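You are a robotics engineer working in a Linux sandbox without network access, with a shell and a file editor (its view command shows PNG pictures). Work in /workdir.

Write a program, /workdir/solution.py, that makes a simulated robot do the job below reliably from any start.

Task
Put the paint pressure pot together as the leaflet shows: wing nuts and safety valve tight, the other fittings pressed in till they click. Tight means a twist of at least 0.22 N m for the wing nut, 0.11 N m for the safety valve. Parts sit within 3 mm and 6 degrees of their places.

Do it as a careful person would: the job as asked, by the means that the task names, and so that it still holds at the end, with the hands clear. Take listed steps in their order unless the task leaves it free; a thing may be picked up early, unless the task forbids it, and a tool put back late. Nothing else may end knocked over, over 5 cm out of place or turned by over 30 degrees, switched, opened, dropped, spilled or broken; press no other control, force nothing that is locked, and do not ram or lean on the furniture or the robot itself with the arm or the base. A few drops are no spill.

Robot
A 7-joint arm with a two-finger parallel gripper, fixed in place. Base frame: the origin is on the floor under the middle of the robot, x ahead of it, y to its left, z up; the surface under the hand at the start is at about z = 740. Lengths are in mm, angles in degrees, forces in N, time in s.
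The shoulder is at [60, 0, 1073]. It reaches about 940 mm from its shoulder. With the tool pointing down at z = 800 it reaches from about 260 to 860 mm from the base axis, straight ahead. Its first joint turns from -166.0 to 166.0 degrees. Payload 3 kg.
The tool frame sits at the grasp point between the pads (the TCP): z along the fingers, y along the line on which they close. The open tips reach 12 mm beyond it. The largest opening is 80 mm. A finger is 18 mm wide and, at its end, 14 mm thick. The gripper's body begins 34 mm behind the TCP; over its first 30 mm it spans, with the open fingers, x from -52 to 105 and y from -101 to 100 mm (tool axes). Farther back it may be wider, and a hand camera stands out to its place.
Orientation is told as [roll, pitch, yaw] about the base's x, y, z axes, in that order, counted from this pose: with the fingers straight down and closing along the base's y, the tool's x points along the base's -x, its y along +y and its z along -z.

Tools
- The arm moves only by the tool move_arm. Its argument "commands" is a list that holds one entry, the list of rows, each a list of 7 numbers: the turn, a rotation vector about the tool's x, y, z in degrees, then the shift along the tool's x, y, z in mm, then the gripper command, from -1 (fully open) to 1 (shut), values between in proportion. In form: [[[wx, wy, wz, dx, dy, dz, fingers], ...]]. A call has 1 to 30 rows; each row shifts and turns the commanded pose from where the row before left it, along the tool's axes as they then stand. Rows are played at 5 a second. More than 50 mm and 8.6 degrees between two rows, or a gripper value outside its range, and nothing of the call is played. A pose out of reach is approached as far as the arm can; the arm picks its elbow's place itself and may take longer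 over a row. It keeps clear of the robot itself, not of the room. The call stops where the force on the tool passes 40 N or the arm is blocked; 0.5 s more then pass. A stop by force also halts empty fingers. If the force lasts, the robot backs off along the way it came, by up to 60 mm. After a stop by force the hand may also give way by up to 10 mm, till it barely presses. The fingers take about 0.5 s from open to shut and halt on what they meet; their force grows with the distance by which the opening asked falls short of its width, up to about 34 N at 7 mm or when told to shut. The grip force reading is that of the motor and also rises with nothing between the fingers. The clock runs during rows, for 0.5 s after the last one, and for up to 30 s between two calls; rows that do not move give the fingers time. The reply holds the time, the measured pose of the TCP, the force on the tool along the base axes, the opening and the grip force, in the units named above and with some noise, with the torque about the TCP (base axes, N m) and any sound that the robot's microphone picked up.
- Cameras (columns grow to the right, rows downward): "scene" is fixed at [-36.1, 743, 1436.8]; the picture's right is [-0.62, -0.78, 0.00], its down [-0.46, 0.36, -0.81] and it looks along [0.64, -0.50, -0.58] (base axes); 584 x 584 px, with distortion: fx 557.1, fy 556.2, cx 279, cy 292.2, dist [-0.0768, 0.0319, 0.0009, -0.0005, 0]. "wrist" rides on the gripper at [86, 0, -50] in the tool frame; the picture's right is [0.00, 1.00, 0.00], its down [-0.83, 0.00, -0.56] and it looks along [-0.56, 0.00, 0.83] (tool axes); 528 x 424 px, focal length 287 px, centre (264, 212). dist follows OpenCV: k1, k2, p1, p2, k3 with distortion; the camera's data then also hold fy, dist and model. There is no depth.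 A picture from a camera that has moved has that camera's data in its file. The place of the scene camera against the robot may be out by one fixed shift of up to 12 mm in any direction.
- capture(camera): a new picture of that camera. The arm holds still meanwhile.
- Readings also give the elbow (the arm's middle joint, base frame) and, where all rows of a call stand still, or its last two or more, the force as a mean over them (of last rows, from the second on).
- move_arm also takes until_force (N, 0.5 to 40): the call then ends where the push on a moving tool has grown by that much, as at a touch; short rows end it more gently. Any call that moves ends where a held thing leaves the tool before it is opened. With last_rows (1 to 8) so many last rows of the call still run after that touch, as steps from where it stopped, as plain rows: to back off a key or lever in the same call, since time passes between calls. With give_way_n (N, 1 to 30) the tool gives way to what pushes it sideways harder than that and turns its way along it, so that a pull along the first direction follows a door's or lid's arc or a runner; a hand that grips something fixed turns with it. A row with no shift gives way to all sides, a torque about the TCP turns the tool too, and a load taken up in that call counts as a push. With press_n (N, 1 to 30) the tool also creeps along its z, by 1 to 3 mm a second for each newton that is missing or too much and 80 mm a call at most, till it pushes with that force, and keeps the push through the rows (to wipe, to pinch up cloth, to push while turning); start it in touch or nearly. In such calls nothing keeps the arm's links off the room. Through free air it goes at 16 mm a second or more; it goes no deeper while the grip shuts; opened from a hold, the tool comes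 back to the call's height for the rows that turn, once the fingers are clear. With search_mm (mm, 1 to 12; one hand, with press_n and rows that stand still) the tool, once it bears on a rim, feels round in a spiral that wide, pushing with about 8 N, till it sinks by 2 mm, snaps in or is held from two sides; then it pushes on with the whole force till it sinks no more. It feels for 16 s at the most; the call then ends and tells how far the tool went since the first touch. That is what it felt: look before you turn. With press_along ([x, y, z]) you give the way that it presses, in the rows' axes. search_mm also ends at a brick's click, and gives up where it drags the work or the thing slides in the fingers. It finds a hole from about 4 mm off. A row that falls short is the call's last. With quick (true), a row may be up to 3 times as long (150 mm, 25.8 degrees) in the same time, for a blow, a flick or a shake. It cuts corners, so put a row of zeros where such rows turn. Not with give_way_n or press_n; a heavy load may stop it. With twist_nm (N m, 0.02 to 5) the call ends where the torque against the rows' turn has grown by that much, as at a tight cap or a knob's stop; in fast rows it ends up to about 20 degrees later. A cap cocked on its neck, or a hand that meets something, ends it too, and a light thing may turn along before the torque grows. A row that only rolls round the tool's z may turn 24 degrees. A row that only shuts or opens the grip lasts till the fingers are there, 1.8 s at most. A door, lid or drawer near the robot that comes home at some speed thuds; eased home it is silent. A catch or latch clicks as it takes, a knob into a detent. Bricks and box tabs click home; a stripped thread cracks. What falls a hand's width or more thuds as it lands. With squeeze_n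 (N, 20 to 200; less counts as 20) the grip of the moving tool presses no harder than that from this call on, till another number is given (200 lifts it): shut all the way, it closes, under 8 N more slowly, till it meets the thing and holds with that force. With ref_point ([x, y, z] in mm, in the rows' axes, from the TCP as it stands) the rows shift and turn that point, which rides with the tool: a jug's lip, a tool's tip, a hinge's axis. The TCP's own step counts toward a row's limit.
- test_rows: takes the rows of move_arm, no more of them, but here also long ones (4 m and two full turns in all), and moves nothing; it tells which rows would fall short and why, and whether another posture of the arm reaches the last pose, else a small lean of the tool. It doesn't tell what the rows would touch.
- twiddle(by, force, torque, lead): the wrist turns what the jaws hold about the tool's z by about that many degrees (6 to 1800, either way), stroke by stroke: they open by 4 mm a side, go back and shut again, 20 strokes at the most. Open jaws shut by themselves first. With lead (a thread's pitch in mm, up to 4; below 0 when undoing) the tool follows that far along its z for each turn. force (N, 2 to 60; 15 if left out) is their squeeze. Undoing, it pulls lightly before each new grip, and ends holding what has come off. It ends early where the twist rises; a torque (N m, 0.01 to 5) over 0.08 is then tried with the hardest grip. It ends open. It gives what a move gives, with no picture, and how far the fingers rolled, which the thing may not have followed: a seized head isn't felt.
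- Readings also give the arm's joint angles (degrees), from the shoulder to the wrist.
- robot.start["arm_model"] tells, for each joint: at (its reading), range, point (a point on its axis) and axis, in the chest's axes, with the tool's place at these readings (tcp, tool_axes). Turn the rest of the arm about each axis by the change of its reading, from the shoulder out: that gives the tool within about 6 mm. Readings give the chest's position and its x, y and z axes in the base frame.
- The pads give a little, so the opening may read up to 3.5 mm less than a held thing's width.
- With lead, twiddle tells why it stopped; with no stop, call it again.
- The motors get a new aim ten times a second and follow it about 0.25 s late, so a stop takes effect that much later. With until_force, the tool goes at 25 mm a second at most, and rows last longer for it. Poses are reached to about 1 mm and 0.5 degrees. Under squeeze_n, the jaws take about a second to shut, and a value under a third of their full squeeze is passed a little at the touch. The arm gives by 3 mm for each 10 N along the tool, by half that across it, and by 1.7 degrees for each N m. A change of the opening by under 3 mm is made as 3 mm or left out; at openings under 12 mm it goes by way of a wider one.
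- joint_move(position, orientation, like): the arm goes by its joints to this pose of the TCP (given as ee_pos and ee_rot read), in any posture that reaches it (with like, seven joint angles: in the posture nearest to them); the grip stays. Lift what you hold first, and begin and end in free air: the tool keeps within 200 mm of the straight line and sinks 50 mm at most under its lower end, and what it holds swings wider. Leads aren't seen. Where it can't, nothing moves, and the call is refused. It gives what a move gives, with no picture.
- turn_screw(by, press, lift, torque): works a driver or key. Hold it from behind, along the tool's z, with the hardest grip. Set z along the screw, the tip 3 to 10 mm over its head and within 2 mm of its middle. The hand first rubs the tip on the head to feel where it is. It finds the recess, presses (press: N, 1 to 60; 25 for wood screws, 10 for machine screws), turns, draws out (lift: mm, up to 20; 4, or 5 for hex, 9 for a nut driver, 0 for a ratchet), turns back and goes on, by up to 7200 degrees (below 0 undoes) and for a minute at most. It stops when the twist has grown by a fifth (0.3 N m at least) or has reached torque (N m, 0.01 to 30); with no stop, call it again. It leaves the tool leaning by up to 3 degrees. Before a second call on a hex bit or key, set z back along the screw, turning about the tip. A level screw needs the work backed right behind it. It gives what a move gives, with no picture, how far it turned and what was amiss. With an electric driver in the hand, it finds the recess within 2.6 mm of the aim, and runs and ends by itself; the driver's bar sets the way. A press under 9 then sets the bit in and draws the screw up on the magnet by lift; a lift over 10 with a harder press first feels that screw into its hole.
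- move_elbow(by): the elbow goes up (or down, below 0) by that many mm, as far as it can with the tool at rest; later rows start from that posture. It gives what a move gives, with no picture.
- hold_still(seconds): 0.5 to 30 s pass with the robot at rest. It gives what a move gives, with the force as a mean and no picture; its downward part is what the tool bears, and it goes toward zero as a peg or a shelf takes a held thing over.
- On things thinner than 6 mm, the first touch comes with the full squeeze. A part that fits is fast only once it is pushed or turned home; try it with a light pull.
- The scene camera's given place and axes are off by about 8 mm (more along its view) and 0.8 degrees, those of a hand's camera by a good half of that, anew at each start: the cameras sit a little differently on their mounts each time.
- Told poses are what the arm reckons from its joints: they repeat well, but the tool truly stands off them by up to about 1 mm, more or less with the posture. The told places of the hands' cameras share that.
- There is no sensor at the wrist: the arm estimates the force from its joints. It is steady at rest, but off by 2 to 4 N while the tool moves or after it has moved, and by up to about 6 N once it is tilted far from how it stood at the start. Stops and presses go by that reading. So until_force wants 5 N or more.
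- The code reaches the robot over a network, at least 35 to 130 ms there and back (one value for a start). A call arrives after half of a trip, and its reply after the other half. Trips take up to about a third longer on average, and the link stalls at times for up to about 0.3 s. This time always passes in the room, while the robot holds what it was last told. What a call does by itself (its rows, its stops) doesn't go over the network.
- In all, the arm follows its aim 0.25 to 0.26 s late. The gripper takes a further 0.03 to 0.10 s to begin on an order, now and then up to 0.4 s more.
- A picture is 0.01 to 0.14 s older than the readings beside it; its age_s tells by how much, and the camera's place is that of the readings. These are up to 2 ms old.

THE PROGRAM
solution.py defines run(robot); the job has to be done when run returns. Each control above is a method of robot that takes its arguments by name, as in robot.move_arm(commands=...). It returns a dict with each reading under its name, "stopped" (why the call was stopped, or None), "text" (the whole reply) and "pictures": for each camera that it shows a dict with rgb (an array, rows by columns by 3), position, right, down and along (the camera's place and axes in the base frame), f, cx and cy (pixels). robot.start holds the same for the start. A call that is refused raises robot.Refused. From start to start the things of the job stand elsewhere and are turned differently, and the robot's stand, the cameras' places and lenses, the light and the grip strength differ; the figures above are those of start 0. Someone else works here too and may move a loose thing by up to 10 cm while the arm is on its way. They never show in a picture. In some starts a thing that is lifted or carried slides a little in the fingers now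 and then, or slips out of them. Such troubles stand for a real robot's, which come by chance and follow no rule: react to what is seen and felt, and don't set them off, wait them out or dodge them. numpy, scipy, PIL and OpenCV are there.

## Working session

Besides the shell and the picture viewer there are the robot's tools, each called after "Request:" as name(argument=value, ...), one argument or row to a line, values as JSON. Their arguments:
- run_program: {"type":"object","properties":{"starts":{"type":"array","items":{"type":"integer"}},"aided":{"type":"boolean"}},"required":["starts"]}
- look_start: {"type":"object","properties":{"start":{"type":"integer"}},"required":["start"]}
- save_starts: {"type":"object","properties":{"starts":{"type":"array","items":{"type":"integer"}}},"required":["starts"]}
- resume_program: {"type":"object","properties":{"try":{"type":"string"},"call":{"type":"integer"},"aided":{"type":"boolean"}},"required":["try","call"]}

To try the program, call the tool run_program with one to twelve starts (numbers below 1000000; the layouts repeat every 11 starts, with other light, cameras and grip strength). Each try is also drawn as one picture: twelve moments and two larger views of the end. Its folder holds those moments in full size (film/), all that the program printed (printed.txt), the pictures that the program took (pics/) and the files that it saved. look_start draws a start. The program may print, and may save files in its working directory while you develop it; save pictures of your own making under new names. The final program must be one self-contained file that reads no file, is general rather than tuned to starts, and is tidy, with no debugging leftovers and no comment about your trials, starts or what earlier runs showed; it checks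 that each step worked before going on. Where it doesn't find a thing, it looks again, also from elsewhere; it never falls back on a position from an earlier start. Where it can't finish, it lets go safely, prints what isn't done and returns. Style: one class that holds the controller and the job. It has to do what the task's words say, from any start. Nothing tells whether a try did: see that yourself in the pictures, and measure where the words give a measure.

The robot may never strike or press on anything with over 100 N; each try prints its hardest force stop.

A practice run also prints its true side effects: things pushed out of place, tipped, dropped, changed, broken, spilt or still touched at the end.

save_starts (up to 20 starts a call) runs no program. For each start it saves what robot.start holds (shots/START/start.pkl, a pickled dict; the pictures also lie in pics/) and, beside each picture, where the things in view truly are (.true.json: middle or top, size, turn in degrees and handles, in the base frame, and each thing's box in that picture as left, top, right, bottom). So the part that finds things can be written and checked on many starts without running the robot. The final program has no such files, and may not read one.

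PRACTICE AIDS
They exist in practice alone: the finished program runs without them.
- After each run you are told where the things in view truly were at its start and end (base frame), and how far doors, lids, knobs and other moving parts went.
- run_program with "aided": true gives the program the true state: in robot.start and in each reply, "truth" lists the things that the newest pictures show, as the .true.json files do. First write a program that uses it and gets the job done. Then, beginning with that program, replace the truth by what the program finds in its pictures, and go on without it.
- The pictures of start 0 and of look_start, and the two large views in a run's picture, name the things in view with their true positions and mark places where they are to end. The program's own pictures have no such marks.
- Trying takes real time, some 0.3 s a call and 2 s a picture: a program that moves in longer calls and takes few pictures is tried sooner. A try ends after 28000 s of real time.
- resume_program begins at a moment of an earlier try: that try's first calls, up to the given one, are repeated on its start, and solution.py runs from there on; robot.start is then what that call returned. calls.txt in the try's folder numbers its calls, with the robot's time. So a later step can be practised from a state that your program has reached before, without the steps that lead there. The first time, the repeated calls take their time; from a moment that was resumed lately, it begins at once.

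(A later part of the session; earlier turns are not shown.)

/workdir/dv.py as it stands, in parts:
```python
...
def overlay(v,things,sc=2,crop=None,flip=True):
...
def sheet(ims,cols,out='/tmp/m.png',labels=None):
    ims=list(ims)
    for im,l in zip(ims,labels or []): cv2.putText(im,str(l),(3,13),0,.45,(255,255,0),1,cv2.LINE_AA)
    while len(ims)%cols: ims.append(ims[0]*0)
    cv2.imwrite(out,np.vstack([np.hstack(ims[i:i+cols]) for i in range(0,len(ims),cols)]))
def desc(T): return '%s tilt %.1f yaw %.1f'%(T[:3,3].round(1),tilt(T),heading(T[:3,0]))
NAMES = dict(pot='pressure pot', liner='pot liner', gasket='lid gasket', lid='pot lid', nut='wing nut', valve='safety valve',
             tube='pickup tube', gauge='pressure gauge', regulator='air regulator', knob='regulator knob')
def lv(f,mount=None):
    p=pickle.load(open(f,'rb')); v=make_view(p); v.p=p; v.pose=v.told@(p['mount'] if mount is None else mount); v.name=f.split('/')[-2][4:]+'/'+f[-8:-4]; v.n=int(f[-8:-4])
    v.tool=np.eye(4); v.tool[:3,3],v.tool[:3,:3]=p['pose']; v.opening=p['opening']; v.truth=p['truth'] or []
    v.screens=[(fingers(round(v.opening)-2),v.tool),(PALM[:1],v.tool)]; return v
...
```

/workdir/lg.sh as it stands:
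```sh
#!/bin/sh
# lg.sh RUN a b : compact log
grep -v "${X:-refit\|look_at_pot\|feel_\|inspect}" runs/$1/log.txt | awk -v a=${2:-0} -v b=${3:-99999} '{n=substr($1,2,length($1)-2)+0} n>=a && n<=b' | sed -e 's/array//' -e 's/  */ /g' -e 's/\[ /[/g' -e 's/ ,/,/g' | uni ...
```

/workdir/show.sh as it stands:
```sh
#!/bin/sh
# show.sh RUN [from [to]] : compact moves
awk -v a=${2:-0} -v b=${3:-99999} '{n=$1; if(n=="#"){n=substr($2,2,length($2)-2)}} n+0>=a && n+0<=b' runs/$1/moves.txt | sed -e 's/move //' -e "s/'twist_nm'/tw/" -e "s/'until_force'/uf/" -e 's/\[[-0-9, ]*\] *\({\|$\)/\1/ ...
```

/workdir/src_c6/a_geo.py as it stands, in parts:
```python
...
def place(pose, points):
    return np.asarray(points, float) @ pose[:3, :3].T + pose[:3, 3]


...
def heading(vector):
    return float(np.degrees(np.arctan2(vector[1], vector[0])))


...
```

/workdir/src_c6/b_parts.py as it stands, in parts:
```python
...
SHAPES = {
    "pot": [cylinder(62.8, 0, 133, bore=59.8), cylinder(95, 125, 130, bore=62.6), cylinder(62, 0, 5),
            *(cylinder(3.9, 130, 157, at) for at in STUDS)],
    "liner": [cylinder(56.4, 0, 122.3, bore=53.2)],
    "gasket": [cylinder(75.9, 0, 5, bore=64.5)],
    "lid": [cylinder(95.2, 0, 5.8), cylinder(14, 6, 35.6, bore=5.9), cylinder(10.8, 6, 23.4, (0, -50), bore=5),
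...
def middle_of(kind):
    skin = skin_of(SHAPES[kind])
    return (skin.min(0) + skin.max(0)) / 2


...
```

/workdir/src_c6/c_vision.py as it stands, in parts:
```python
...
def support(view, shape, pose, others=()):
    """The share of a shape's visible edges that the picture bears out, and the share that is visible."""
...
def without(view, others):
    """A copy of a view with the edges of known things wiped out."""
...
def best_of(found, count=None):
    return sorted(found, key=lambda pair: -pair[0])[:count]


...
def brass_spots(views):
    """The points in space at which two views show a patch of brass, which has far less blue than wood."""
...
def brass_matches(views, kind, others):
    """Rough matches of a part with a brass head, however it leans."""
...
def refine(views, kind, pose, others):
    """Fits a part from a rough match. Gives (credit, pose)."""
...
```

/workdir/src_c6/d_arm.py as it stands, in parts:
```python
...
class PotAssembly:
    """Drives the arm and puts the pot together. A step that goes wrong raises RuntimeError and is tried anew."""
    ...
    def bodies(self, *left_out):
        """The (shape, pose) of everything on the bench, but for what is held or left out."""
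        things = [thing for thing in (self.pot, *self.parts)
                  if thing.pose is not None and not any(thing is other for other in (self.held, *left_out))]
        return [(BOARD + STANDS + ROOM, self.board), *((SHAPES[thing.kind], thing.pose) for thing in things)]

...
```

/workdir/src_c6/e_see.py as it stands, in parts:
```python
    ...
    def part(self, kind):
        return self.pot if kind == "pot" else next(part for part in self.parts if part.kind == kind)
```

View /workdir/runs/034_start68/film.png

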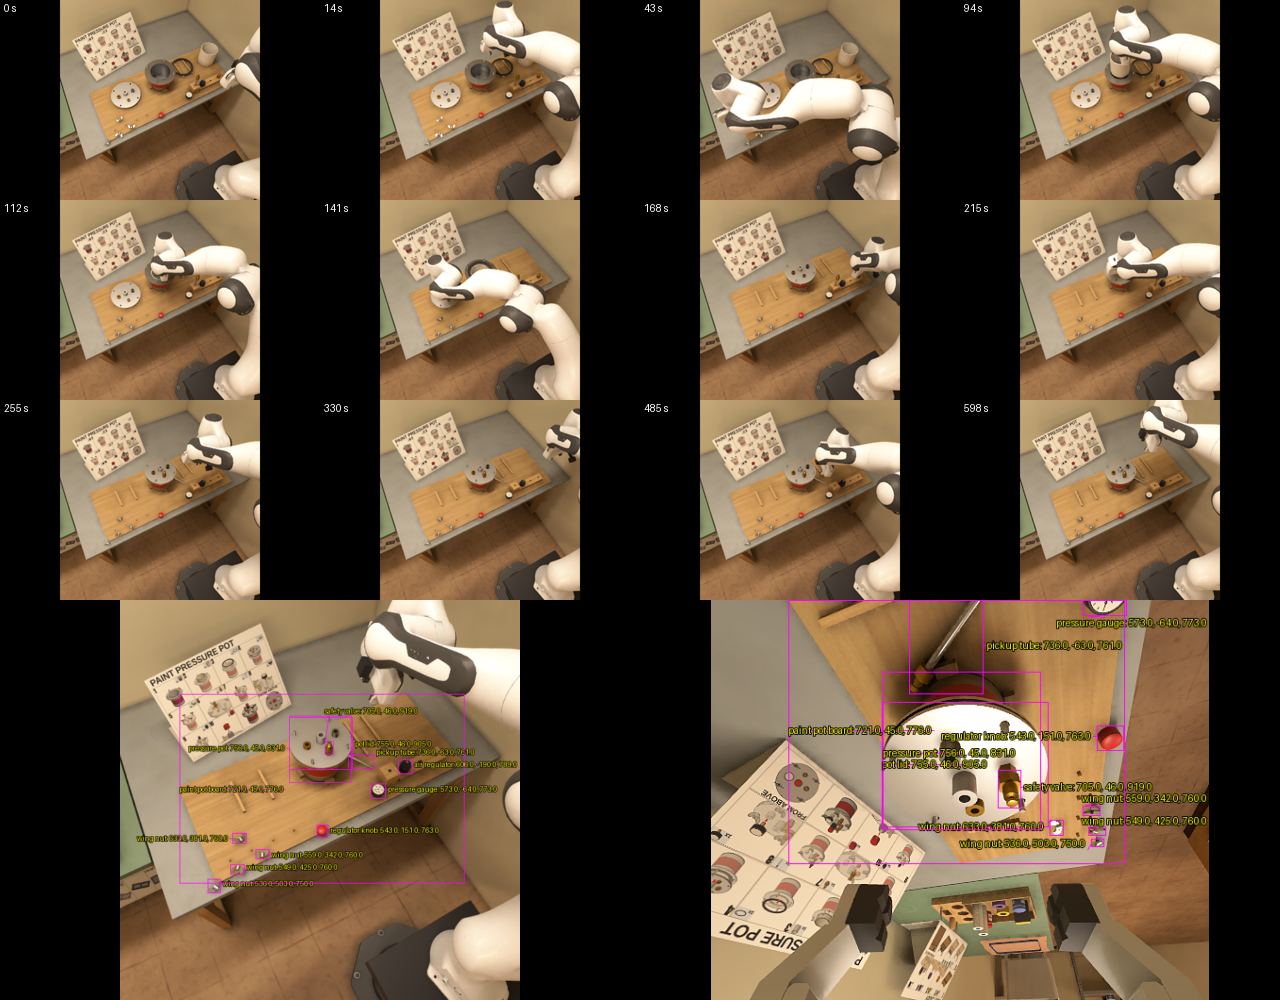

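```bash
cd /workdir && ./show.sh 034_start68 137 160 | grep -v "^# .*\(refit\|hunt\)" | cut -c1-200 | head -30; ./lg.sh 034_start69 88 112; ./lg.sh 034_start69 150 200 | grep -v "hunt [gkn]"
```

```text
137 capture 
# [137] look_for tube [ 664.7 -110.6  758.7] t88.1 y123.2 ERR [ 0.2 -0.8  0.5] (true t87 y118.0)
# [137] plan_grip tube 191 (array([717.4, -76.1, 767. ,  14.4,  -4.3,   0. ,  79.8]), 62, 'lay', 3)
138 29  t 278.7 [717.0, -76.3, 863.9] [-0.2, -14.7, 73.4] F [-0.3, 0.2, 0.7] T [0.02, -0.03, -0.06] op 61.4 0.1 
139 2  t 279.7 [717.6, -75.1, 837.2] [0.0, -15.6, 73.3] F [-0.8, -0.6, 4.6] T [0.23, -0.11, 0.04] op 61.4 0.0 {'row 2: the force on the tool passed its limit at 40 N (the readings are f
140 9 {uf: 15} t 282.1 [717.8, -75.3, 876.7] [0.2, -15.3, 73.2] F [2.3, -1.4, 1.2] T [0.22, 0.12, 0.07] op 61.4 0.0 
141 17  t 286.1 [696.9, -343.8, 1029.6] [0.1, 0.2, 90.1] F [0.4, 0.7, 1.4] T [-0.01, -0.02, 0.02] op 61.4 0.0 
142 capture 
143 10  t 289.6 [696.5, -85.3, 1031.3] [0.1, -0.2, 89.9] F [0.4, 0.2, -0.1] T [-0.03, -0.03, 0.01] op 61.4 0.1 
144 capture 
145 10  t 292.5 [696.0, 176.4, 1029.1] [0.1, 0.1, 90.3] F [-0.1, -0.8, 0.1] T [0.14, -0.02, -0.09] op 61.4 0.0 
146 capture 
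147 10  t 295.2 [696.7, 435.4, 1030.5] [-0.2, 0.1, 89.9] F [0.5, 0.3, 1.4] T [-0.01, -0.07, 0.02] op 61.4 0.0 
148 capture 
# [148] survey nut ([-133.0, 334.0, 9.0], 89); nut ([-199.0, 374.0, 8.0], 90); nut ([-208.0, 300.0, 9.0], 92); nut ([-229.0, 452.0, -3.0], 81); tube None; gauge ([-185.0, -108.0, -1.0],
149 23  t 330.5 [584.6, -344.4, 998.6] [0.0, 0.2, -0.2] F [-0.2, 0.4, 1.4] T [0.04, -0.02, 0.09] op 61.4 0.0 
150 capture 
151 11  t 333.4 [586.2, -82.9, 1001.2] [0.3, -0.1, 0.0] F [-0.1, 0.5, 0.2] T [-0.12, -0.07, -0.01] op 61.4 0.1 
152 capture 
153 12  t 336.5 [586.3, 176.1, 999.0] [0.0, -0.2, 0.2] F [-0.1, -0.8, 0.7] T [0.24, 0.01, 0.09] op 61.4 0.1 
154 capture 
155 10  t 339.3 [586.5, 436.1, 999.3] [-0.1, 0.0, -0.1] F [0.1, -0.2, 0.9] T [0.03, -0.15, 0.14] op 61.4 0.0 
156 capture 
# [156] survey nut ([-207.0, 301.0, 8.0], 89); nut ([-229.0, 452.0, -3.0], 80); nut ([-133.0, 334.0, 7.0], 88); nut ([-198.0, 374.0, 8.0], 89); tube ([-92.0, -158.0, 6.0], 88); gauge ([
# [156] look_for tube [ 664.3 -111.9  758.5] t87.6 y123.5 ERR [-0.5 -1.7  1.1] (true t87 y118.0)
# [156] plan_grip tube 190 (array([716.7, -77.1, 767. ,  14.4,  -4.2,   0. ,  80.2]), 62, 'lay', 3)
157 29  t 375.9 [716.6, -77.4, 896.0] [0.4, -14.9, 73.5] F [1.3, -1.6, 1.0] T [0.09, 0.18, 0.04] op 61.4 0.1 
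158 3  t 377.1 [718.9, -76.8, 836.6] [-1.2, -15.6, 74.1] F [-2.1, 1.8, 19.2] T [0.52, -0.4, 0.29] op 61.4 0.0 
159 9 {uf: 15} t 379.5 [716.9, -77.2, 867.6] [-0.2, -14.9, 73.5] F [-0.3, -0.9, 1.0] T [0.1, -0.01, 0.0] op 61.4 0.0 
# [159] plan_grip tube 188 (array([716.7, -77.1, 767. ,  14.4,  -4.2,   0. ,  80.2]), 62, 'lay', 3)
[89] pick valve op 21.0 hold [-0.1 0. 24.9] [0.0, 0.0, -1.0]
[90] look_at_hold 0.62 [0.8 1. 24. ] [0.2 -0.9 0. ] ERR [-0.1 0.9 2.1] (true t0 y-90.0)
[91] TROUBLE in bring the valve slipped out of the fingers
[99] hunt valve [0.45, 0.44, 0.33, 0.29, 0.27, 0.26]
[99] look_for valve [663.2 -145.4 763.2] t90.8 y-173.7 ERR [0.3 2.3 -0.2] (true t90 y7.0)
[99] plan_grip valve 95 (([661.2, -128.1, 764.8, 0., -0., 0., -71.2]), 42, 'lay', 6)
[101] locate valve True [663.6 -145.8 762.4] t90.5 y-173.5 ERR [0.6 1.9 -0.8] (true t90 y7.0)
[101] plan_grip valve 95 (([661.5, -128.5, 764.8, 0., -0., 0., -71.2]), 42, 'lay', 6)
[107] pick valve op 23.8 hold [-17.2 -0.1 1.8] [1.0, 0.0, 0.01]
[111] put_down
[111] plan_grip valve 76 (([628.3, 393.6, 771.3, -37.8, -13., 0., 74.3]), 34, 'fit', 6)
[152] pick tube op 20.7 hold [-0.2 0. 150.7] [-0.0, -0.0, -1.0]
[153] DROP tube [631. -23.9 1011.6] t171.0 y-165.2
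[163] hunt tube [0.21, 0.19, 0.19, 0.17]
[172] hunt tube []
[172] survey nut ([-121.0, 388.0, 9.0], 91); nut ([-139.0, 260.0, 11.0], 90); nut ([-207.0, 117.0, 9.0], 94); nut ([-156.0, 355.0, 7.0]
[172] TROUBLE in look_for the tube doesn't show anywhere
[181] hunt tube [0.4, 0.36, 0.2, 0.18]
[181] survey nut ([-122.0, 388.0, 8.0], 87); nut ([-156.0, 355.0, 8.0], 90); nut ([-207.0, 117.0, 8.0], 89); nut None; tube ([-65.0, -1
[181] plan_grip tube inf False
[183] hunt tube []
[183] locate tube True [628.1 -33.1 736.7] t79.4 y-177.0 ERR [-0.2 2.8 -8.5] (true t87 y-146.0)
[183] plan_grip tube inf False
[184] plan_grip tube inf False
[186] hunt tube []
[186] locate tube True [627.6 -33.5 738.3] t80.1 y-177.3 ERR [-0.3 2.7 -7.9] (true t87 y-146.0)
[186] plan_grip tube inf False
[195] hunt tube []
[195] survey nut ([-155.0, 355.0, 9.0], 88); nut ([-138.0, 262.0, 11.0], 90); nut ([-120.0, 387.0, 4.0], 87); nut ([-206.0, 118.0, 10.0
```

View /workdir/runs/034_start69/film.png

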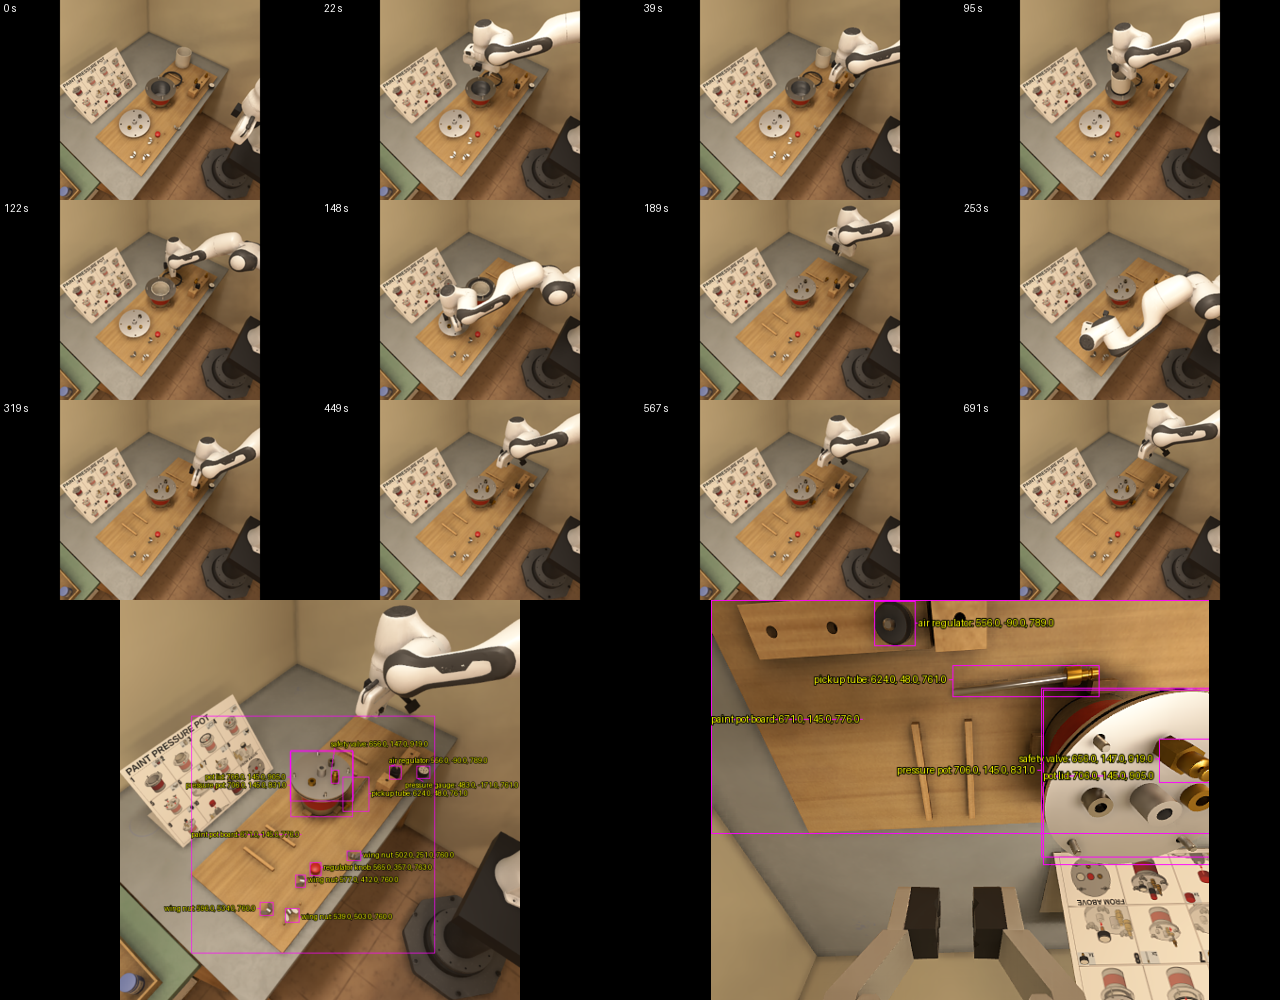

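```bash
cd /workdir && cat t17.py dv.py; ls runs/034_start69/v01[5-8]*
```

```text
"""hunt for a fallen part on saved views: t17.py run kind cx cy reach calls..."""
from dv import *
import time
exec(open("src/d_arm.py").read()+open("src/e_see.py").read()+open("src/f_job.py").read())
r,kind=sys.argv[1:3]; c=np.array([float(sys.argv[3]),float(sys.argv[4]),752]); V=[lv(f'runs/{r}/v{int(n):04d}.pkl') for n in sys.argv[6:]]; p=V[-1].p
s=PotAssembly.__new__(PotAssembly); s.board=p['board']; s.held=None; s.surveys=1; s.bare_spots=[]
L=[Record(kind=k,pose=T) for k,T in p['things']]; s.pot,s.parts=L[0],L[1:]; part=s.part(kind); part.pose=None
t0=time.time(); F=s.hunt(part,V,c,float(sys.argv[5])); T=[t for v in V for t in v.truth if t['name']==NAMES[kind]][-1]
print('true',T['centre'],T['tilt'],T['yaw'],'%.0fs'%(time.time()-t0),[('%.2f'%s,(place(P,middle_of(kind))-T['centre']).round().tolist(),round(tilt(P))) for s,P in F[:4]],len(brass_spots(V)))
"""dev helpers on top of the src parts"""
import glob,pickle,sys,json
for f in sorted(glob.glob('/workdir/src/[a-c]_*.py')): exec(compile(open(f).read(),f,'exec'))
np.set_printoptions(precision=2,suppress=True,linewidth=170)
D0=np.array([3.37,-2.42,-4.42,-0.05,0.27,-0.21])
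def mount(d): return shifted(turned(np.eye(4),d[3:]),d[:3])
def pk(f,d=D0):
    p=pickle.load(open(f,'rb')); v=make_view(p); v.pose=v.told@mount(d); v.name=f.split('/')[-1]
    v.tool=np.eye(4); v.tool[:3,3],v.tool[:3,:3]=p['pose']; v.opening=p.get('opening',80); v.truth=p.get('truth'); return v
def overlay(v,things,sc=2,crop=None,flip=True):
    im=cv2.resize((255*(v.rgb[...,::-1]/255.)**.7).astype(np.uint8),None,fx=sc,fy=sc,interpolation=cv2.INTER_CUBIC)
    for i,(sh,T) in enumerate(things):
        P,N,_=contour(v,sh,T,[t for j,t in enumerate(things) if j!=i],gap=3)
        if len(P)<2: continue
        uv=project(v,P)[0]; m,c=nearest_edges(v,uv,N,1.5); g=c*np.exp(-.5*(m/.9)**2)
        for u,k in zip(uv,g): cv2.circle(im,tuple(np.clip(((u+.5)*sc-.5)*16,-1e5,1e5).astype(int).tolist()),11,(0,255,0) if k>.4 else (255,0,255),-1,cv2.LINE_AA,4)
    if crop is not None:
        c=((project(v,np.array(crop[0],float))[0])*sc).astype(int); h=crop[1]
        im=cv2.copyMakeBorder(im,h,h,h,h,cv2.BORDER_CONSTANT); c=np.clip(c,0,v.size*sc).astype(int); im=im[c[1]:c[1]+2*h,c[0]:c[0]+2*h]
    return np.ascontiguousarray(im[::-1,::-1]) if flip and v.size[0]!=v.size[1] else im
def sheet(ims,cols,out='/tmp/m.png',labels=None):
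    ims=list(ims)
    for im,l in zip(ims,labels or []): cv2.putText(im,str(l),(3,13),0,.45,(255,255,0),1,cv2.LINE_AA)
    while len(ims)%cols: ims.append(ims[0]*0)
    cv2.imwrite(out,np.vstack([np.hstack(ims[i:i+cols]) for i in range(0,len(ims),cols)]))
def desc(T): return '%s tilt %.1f yaw %.1f'%(T[:3,3].round(1),tilt(T),heading(T[:3,0]))
NAMES = dict(pot='pressure pot', liner='pot liner', gasket='lid gasket', lid='pot lid', nut='wing nut', valve='safety valve',
             tube='pickup tube', gauge='pressure gauge', regulator='air regulator', knob='regulator knob')
def lv(f,mount=None):
    p=pickle.load(open(f,'rb')); v=make_view(p); v.p=p; v.pose=v.told@(p['mount'] if mount is None else mount); v.name=f.split('/')[-2][4:]+'/'+f[-8:-4]; v.n=int(f[-8:-4])
    v.tool=np.eye(4); v.tool[:3,3],v.tool[:3,:3]=p['pose']; v.opening=p['opening']; v.truth=p['truth'] or []
    v.screens=[(fingers(round(v.opening)-2),v.tool),(PALM[:1],v.tool)]; return v
def dataset(run):
    fs=sorted(glob.glob(run+'/v0*.pkl')); last=pickle.load(open(fs[-1],'rb'))
    return [lv(f,last['mount']) for f in fs],last['board']
def truepose(kind,t):
    P=skin_of(SHAPES[kind]); m=(P.min(0)+P.max(0))/2
    R=frame(yaw=t['yaw']+(0 if kind=='nut' else 90),roll=t['tilt'] if kind=='nut' else 0)
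    return shifted(R,np.array(t['centre'])-R[:3,:3]@m)
def plain(v,c,h,sc):
    return overlay(v,[],sc,(c,h))
runs/034_start69/v0159.pkl
runs/034_start69/v0161.pkl
runs/034_start69/v0163.pkl
runs/034_start69/v0166.pkl
runs/034_start69/v0168.pkl
runs/034_start69/v0170.pkl
runs/034_start69/v0172.pkl
runs/034_start69/v0175.pkl
runs/034_start69/v0177.pkl
runs/034_start69/v0179.pkl
runs/034_start69/v0181.pkl
runs/034_start69/v0183.pkl
runs/034_start69/v0186.pkl
runs/034_start69/v0189.pkl
```

```bash
cd /workdir && cat > t21.py <<'E'
from dv import *
V=[lv(f'runs/{r}/v{n:04d}.pkl') for r,n in [('034_start69',159),('034_start69',161),('034_start69',163),('034_start69',183),('034_start68',133),('034_start68',137)]]
sheet([overlay(v,[],1,flip=False) for v in V],3,labels=[v.name for v in V])
print(brass_spots(V[:3]))
E
python3 t21.py; ls runs/034_start68/v013*
```

```text
[array([621.2 , 119.86, 753.31]), array([624.61, 115.1 , 764.14]), array([654.16, 142.35, 913.  ])]
runs/034_start68/v0133.pkl
runs/034_start68/v0135.pkl
runs/034_start68/v0137.pkl
```

View /tmp/m.png

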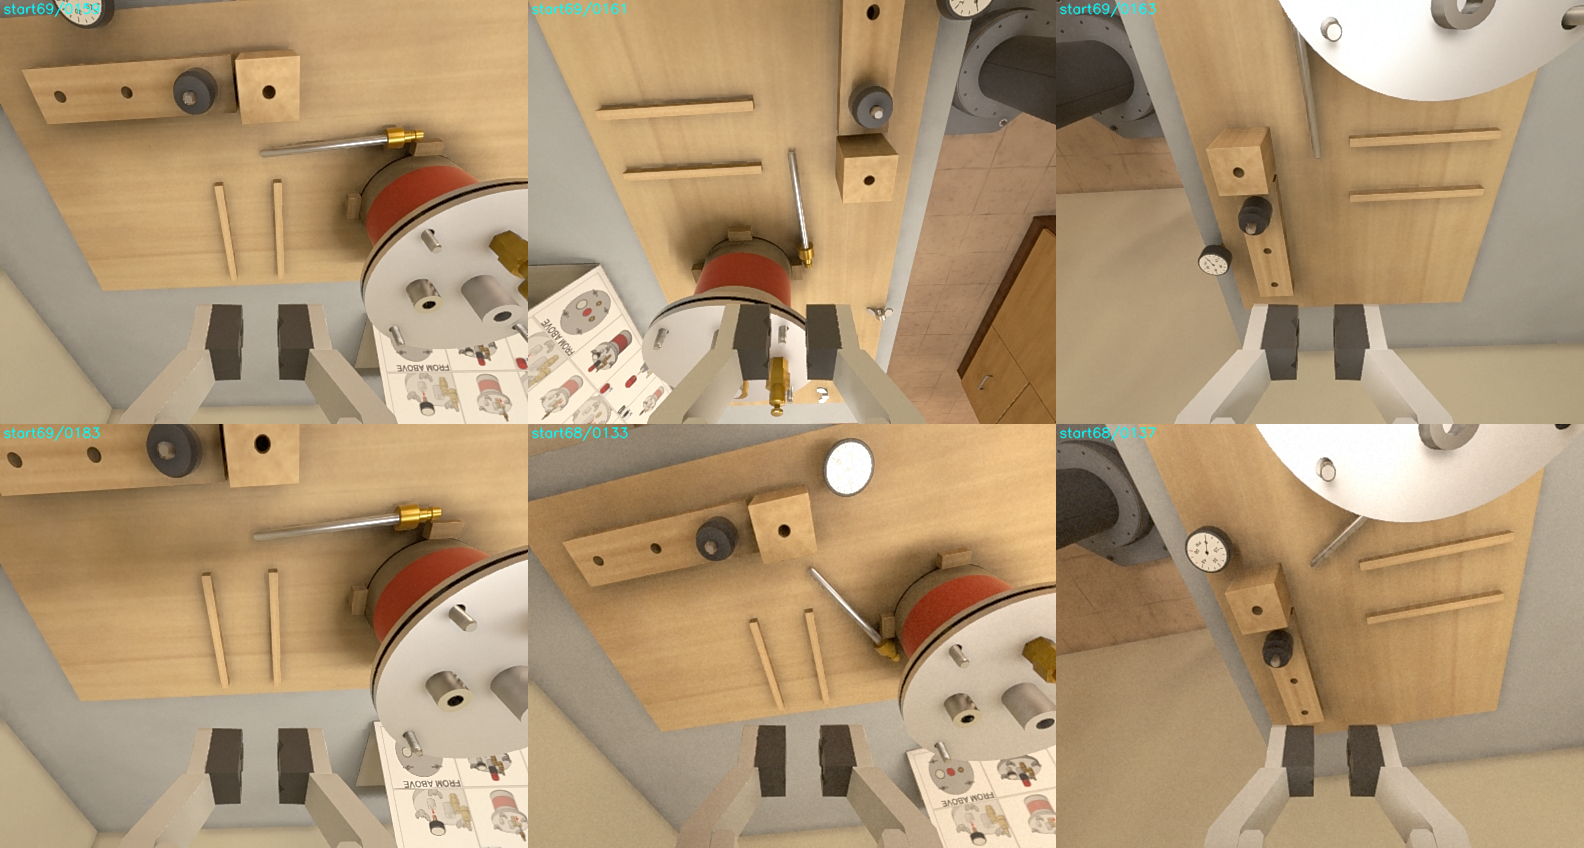

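```bash
cd /workdir && cat > t22.py <<'E'
from dv import *
import time
exec(open("src/d_arm.py").read()+open("src/e_see.py").read()+open("src/f_job.py").read())
r,kind=sys.argv[1:3]; V=[lv(f'runs/{r}/v{int(n):04d}.pkl') for n in sys.argv[3:]]; p=V[-1].p
s=PotAssembly.__new__(PotAssembly); s.board=p['board']; s.held=None; s.surveys=1; s.bare_spots=[]
L=[Record(kind=k,pose=T) for k,T in p['things']]; s.pot,s.parts=L[0],L[1:]; part=s.part(kind); part.pose=None
T=[t for v in V for t in v.truth if t['name']==NAMES[kind]][-1]; print(T['centre'],T['tilt'],T['yaw'])
others=s.bodies(part); W=[without(v,others) for v in V]
M=best_of(brass_matches(W,kind,others),8); ims=[]
for m,P in M:
    sc,Q=refine(W,kind,P,others)
    print('%.2f'%m,desc(P),heading(P[:3,2]),'-> %.2f'%sc,desc(Q),place(Q,middle_of(kind))-T['centre'],[np.round(support(v,SHAPES[kind],Q,others),2).tolist() for v in W])
sc,Q=refine(W,kind,M[0][1],others)
sheet([overlay(v,[(SHAPES[kind],X)],3,(place(Q,middle_of(kind)),300),flip=False) for X in (M[0][1],Q) for v in V[:2]],2)
E
python3 t22.py 034_start69 tube 159 161 163
```

```text
[624.0, 48.0, 761.0] 87 -146.0
0.53 [673.5  81.  625.8] tilt 24.0 yaw -120.0 149.99999999999997 -> 0.21 [671.2  91.1 625.6] tilt 21.6 yaw -117.0 [ 17.68  53.79 -55.84] [[0.36, 0.44], [0.38, 0.46], [0.0, 0.0]]
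0.50 [620.5 154.7 619.8] tilt 16.0 yaw 0.0 -90.0 -> 0.19 [614.7 172.6 627.8] tilt 24.0 yaw 1.8 [ -6.96  89.98 -55.07] [[0.25, 0.45], [0.49, 0.44], [0.0, 0.0]]
0.50 [680.7 100.8 625.8] tilt 24.0 yaw -100.0 170.0 -> 0.19 [670.5  91.9 625.4] tilt 21.3 yaw -104.2 [ 17.39  54.52 -55.93] [[0.37, 0.43], [0.34, 0.45], [0.0, 0.0]]
0.48 [620.4 132.8 614.4] tilt 8.0 yaw 0.0 -90.0 -> 0.17 [624.2 132.9 617.1] tilt 8.3 yaw 0.9 [ -2.83  72.96 -59.26] [[0.2, 0.42], [0.5, 0.4], [0.0, 0.0]]
```

View /tmp/m.png

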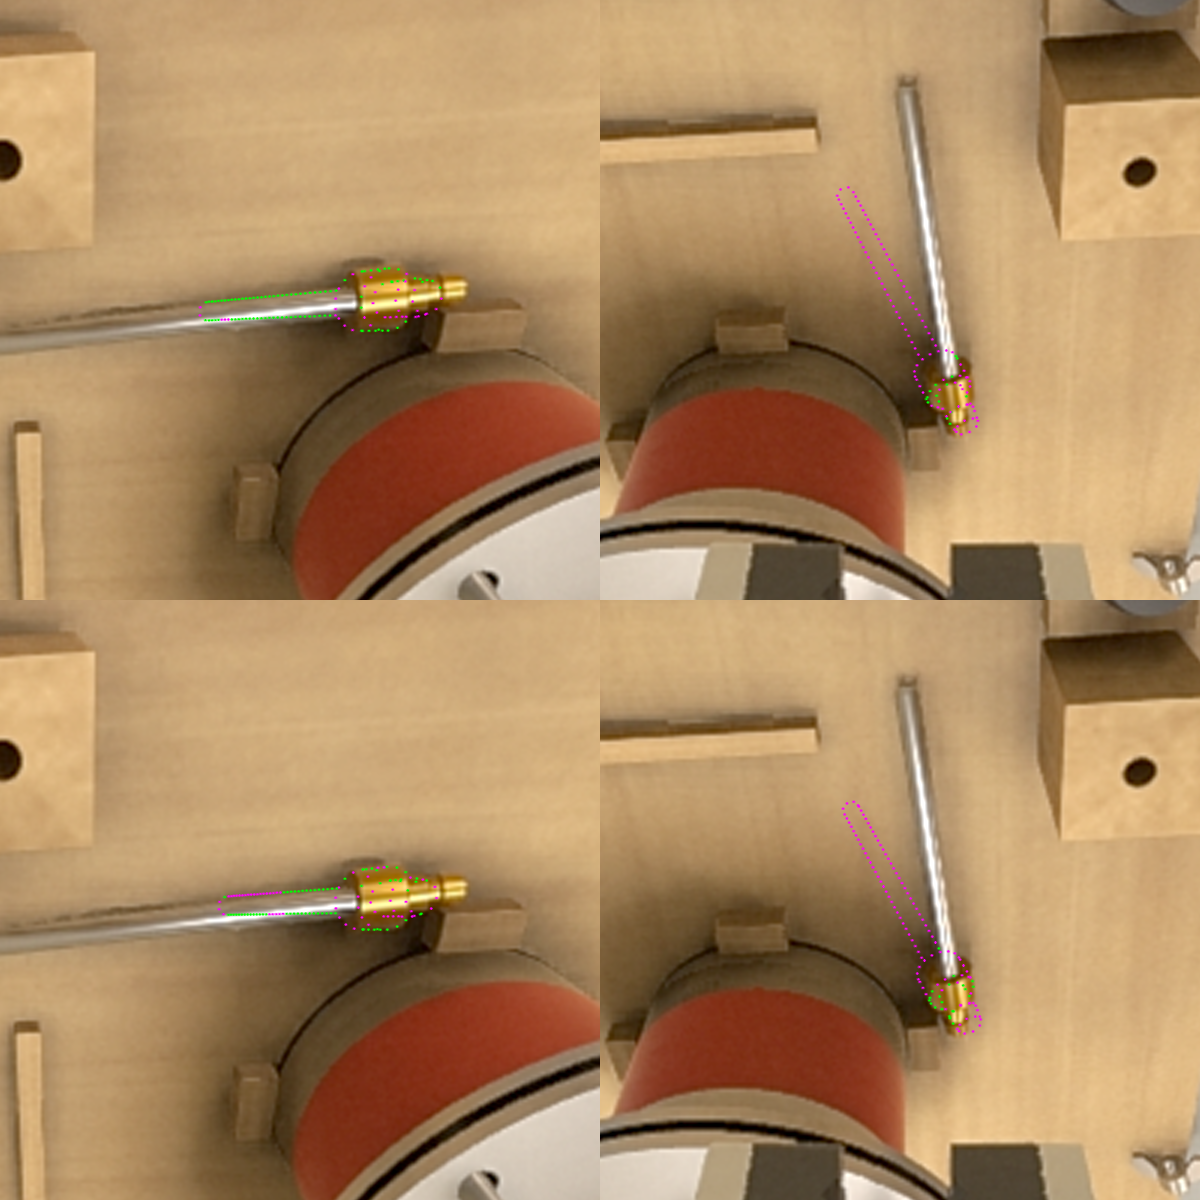

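```bash
cd /workdir && cat mock.py; echo ------; cat mock2.py; cat truth.py | head -30
```

```text
"""planning only: can every part be taken and seated in every layout?"""
import glob,pickle,sys,time
exec(compile(''.join(open(f).read() for f in sorted(glob.glob('/workdir/src/[a-f]_*.py'))),'solution.py','exec'))
np.set_printoptions(precision=0,suppress=True,linewidth=170)
import truth as TR
NAMES = dict(pot='pressure pot', liner='pot liner', gasket='lid gasket', lid='pot lid', nut='wing nut', valve='safety valve',
             tube='pickup tube', gauge='pressure gauge', regulator='air regulator', knob='regulator knob')
def truepose(kind,t):
    P=skin_of(SHAPES[kind]); m=(P.min(0)+P.max(0))/2
    R=frame(yaw=t['yaw']+(0 if kind=='nut' else 90),roll=t['tilt'] if kind=='nut' else 0)
    return shifted(R,np.array(t['centre'])-R[:3,:3]@m)
class R: Refused=KeyError
def job(n):
    r=R(); r.start=pickle.load(open(f'shots/{n}/start.pkl','rb')); s=PotAssembly(r)
    c,yaw,_=TR.board(n); s.board=s.pot.pose=frame(*c,752,yaw); T=TR.layout(n); nuts=[t for t in T if t['name']=='wing nut']
    for p in s.parts:
        if p.kind in HOLDERS and p.kind!='gauge': p.pose=s.board@frame(*HOLDERS[p.kind])
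        else:
            L=[nuts.pop()] if p.kind=='nut' and nuts else [t for t in T if t['name']==NAMES[p.kind] and p.kind!='nut']
            p.pose=truepose(p.kind,L[0]) if L else None
    return s
if __name__=='__main__':
  for n in map(int,sys.argv[1:]):
    s=job(n); out=[]
    for p in s.parts:
        if p.pose is None: out.append(p.kind+' ?'); continue
        t0=time.time()
        try:
            g=s.plan_grip(p); tool=g.tool; txt='%s l%.0f'%(p.kind,norm(s.posture(tool)[3:6]))
            if tilt(p.pose)>45:
                txt+=" "+g.then+" %.0f w%.0f"%(g.cost,g.width)
                p.pose=s.board@frame(0,340,0,30); tool=s.plan_grip(p).tool
            st=s.plan_seat(p,inverse(tool)@p.pose); txt+=' tw%.0f'%s.posture(st)[6]
        except (RuntimeError,TypeError) as e: txt='FAIL '+p.kind
        if time.time()-t0>2: txt+=' %.0fs'%(time.time()-t0)
        out.append(txt); p.pose=s.seat_of(p); p.placed=True
    print(n,'; '.join(out),flush=True)
------
"""planning for fallen fittings"""
from mock import *
rng=np.random.default_rng(int(sys.argv[1]))
for n in map(int,sys.argv[2:]):
  for kind in ('valve','tube','gauge','regulator','knob'):
    s=job(n); out=[]
    for p in s.parts:
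        if p.kind==kind: break
        p.pose=s.seat_of(p); p.placed=True
    for k in range(6):
        while True:
            P=resting_poses(kind,True); T=shifted(P[rng.integers(len(P))],place(s.board,(rng.uniform(-125,-10),rng.uniform(-400,-120),0)))
            p.pose=None
            if not touches([(SHAPES[kind],shifted(T,UP*1.5))],s.bodies(),1): break
        p.pose=T; t0=time.time(); g=s.plan_grip(p); c,tool=g.cost,g.tool
        out.append('%.0f/l%.0f/%.0fs'%(c,-1 if tool is None else norm(s.posture(tool)[3:6]),time.time()-t0))
    print(n,kind,out,flush=True)
import json,glob,numpy as np
def layout(n):
    """all things of a layout, merged over saved starts"""
    out=[]
    for k in range(n%11,31,11):
        for f in glob.glob(f'/workdir/shots/{k}/pics/*.true.json'):
            for t in json.load(open(f))['things']:
                if not any(o['name']==t['name'] and np.linalg.norm(np.subtract(o['centre'],t['centre']))<8 for o in out): out.append(t)
    return out
def board(n):
    T=layout(n); l=[t for t in T if t['name']=='pot lid'][0]; a=np.radians(l['yaw']+90); M=np.array([[np.cos(a),-np.sin(a)],[np.sin(a),np.cos(a)]])
    return np.array(l['centre'][:2])-M@[15,240],l['yaw']+90,M
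```

```bash
cd /workdir && for r in runs/02[3-9]* runs/03*; do [ -f $r/log.txt ] || continue; printf "%s picks %s drops %s: " $(basename $r) $(grep -c '] pick ' $r/log.txt) $(grep -c DROP $r/log.txt); grep 'TROUBLE.*slipped' $r/log.txt | awk '{printf "%s/%s/%s ",$1,$4,$6}'; echo; done
```

```text
023_start0 picks 16 drops 0: 
024_start0 picks 0 drops 0: 
025_start0 picks 0 drops 0: 
026_start32 picks 5 drops 0: [150]/pick/nut 
026_start41 picks 3 drops 0: [82]/bring/gasket 
027_start41 picks 0 drops 0: 
027_start44 picks 0 drops 0: 
027_start45 picks 0 drops 0: 
027_start47 picks 0 drops 0: 
027_start50 picks 0 drops 0: 
027_start51 picks 0 drops 0: 
027_start53 picks 0 drops 0: 
027_start55 picks 0 drops 0: 
027_start56 picks 0 drops 0: 
027_start58 picks 0 drops 0: 
028_start32 picks 16 drops 0: 
028_start41 picks 1 drops 0: 
029_start0 picks 0 drops 0: 
029_start3 picks 0 drops 0: 
029_start6 picks 0 drops 0: 
029_start7 picks 0 drops 0: 
030_start3 picks 0 drops 0: 
030_start32 picks 0 drops 0: 
031_start32 picks 0 drops 0: 
031_start47 picks 0 drops 0: 
032_start59 picks 19 drops 0: [545]/bring/regulator 
032_start67 picks 25 drops 0: [186]/pick/nut [313]/pick/nut [397]/stand_up/nut 
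033_start60 picks 7 drops 2: 
033_start62 picks 7 drops 2: 
034_start68 picks 5 drops 1: 
034_start69 picks 7 drops 1: [91]/bring/valve 
```

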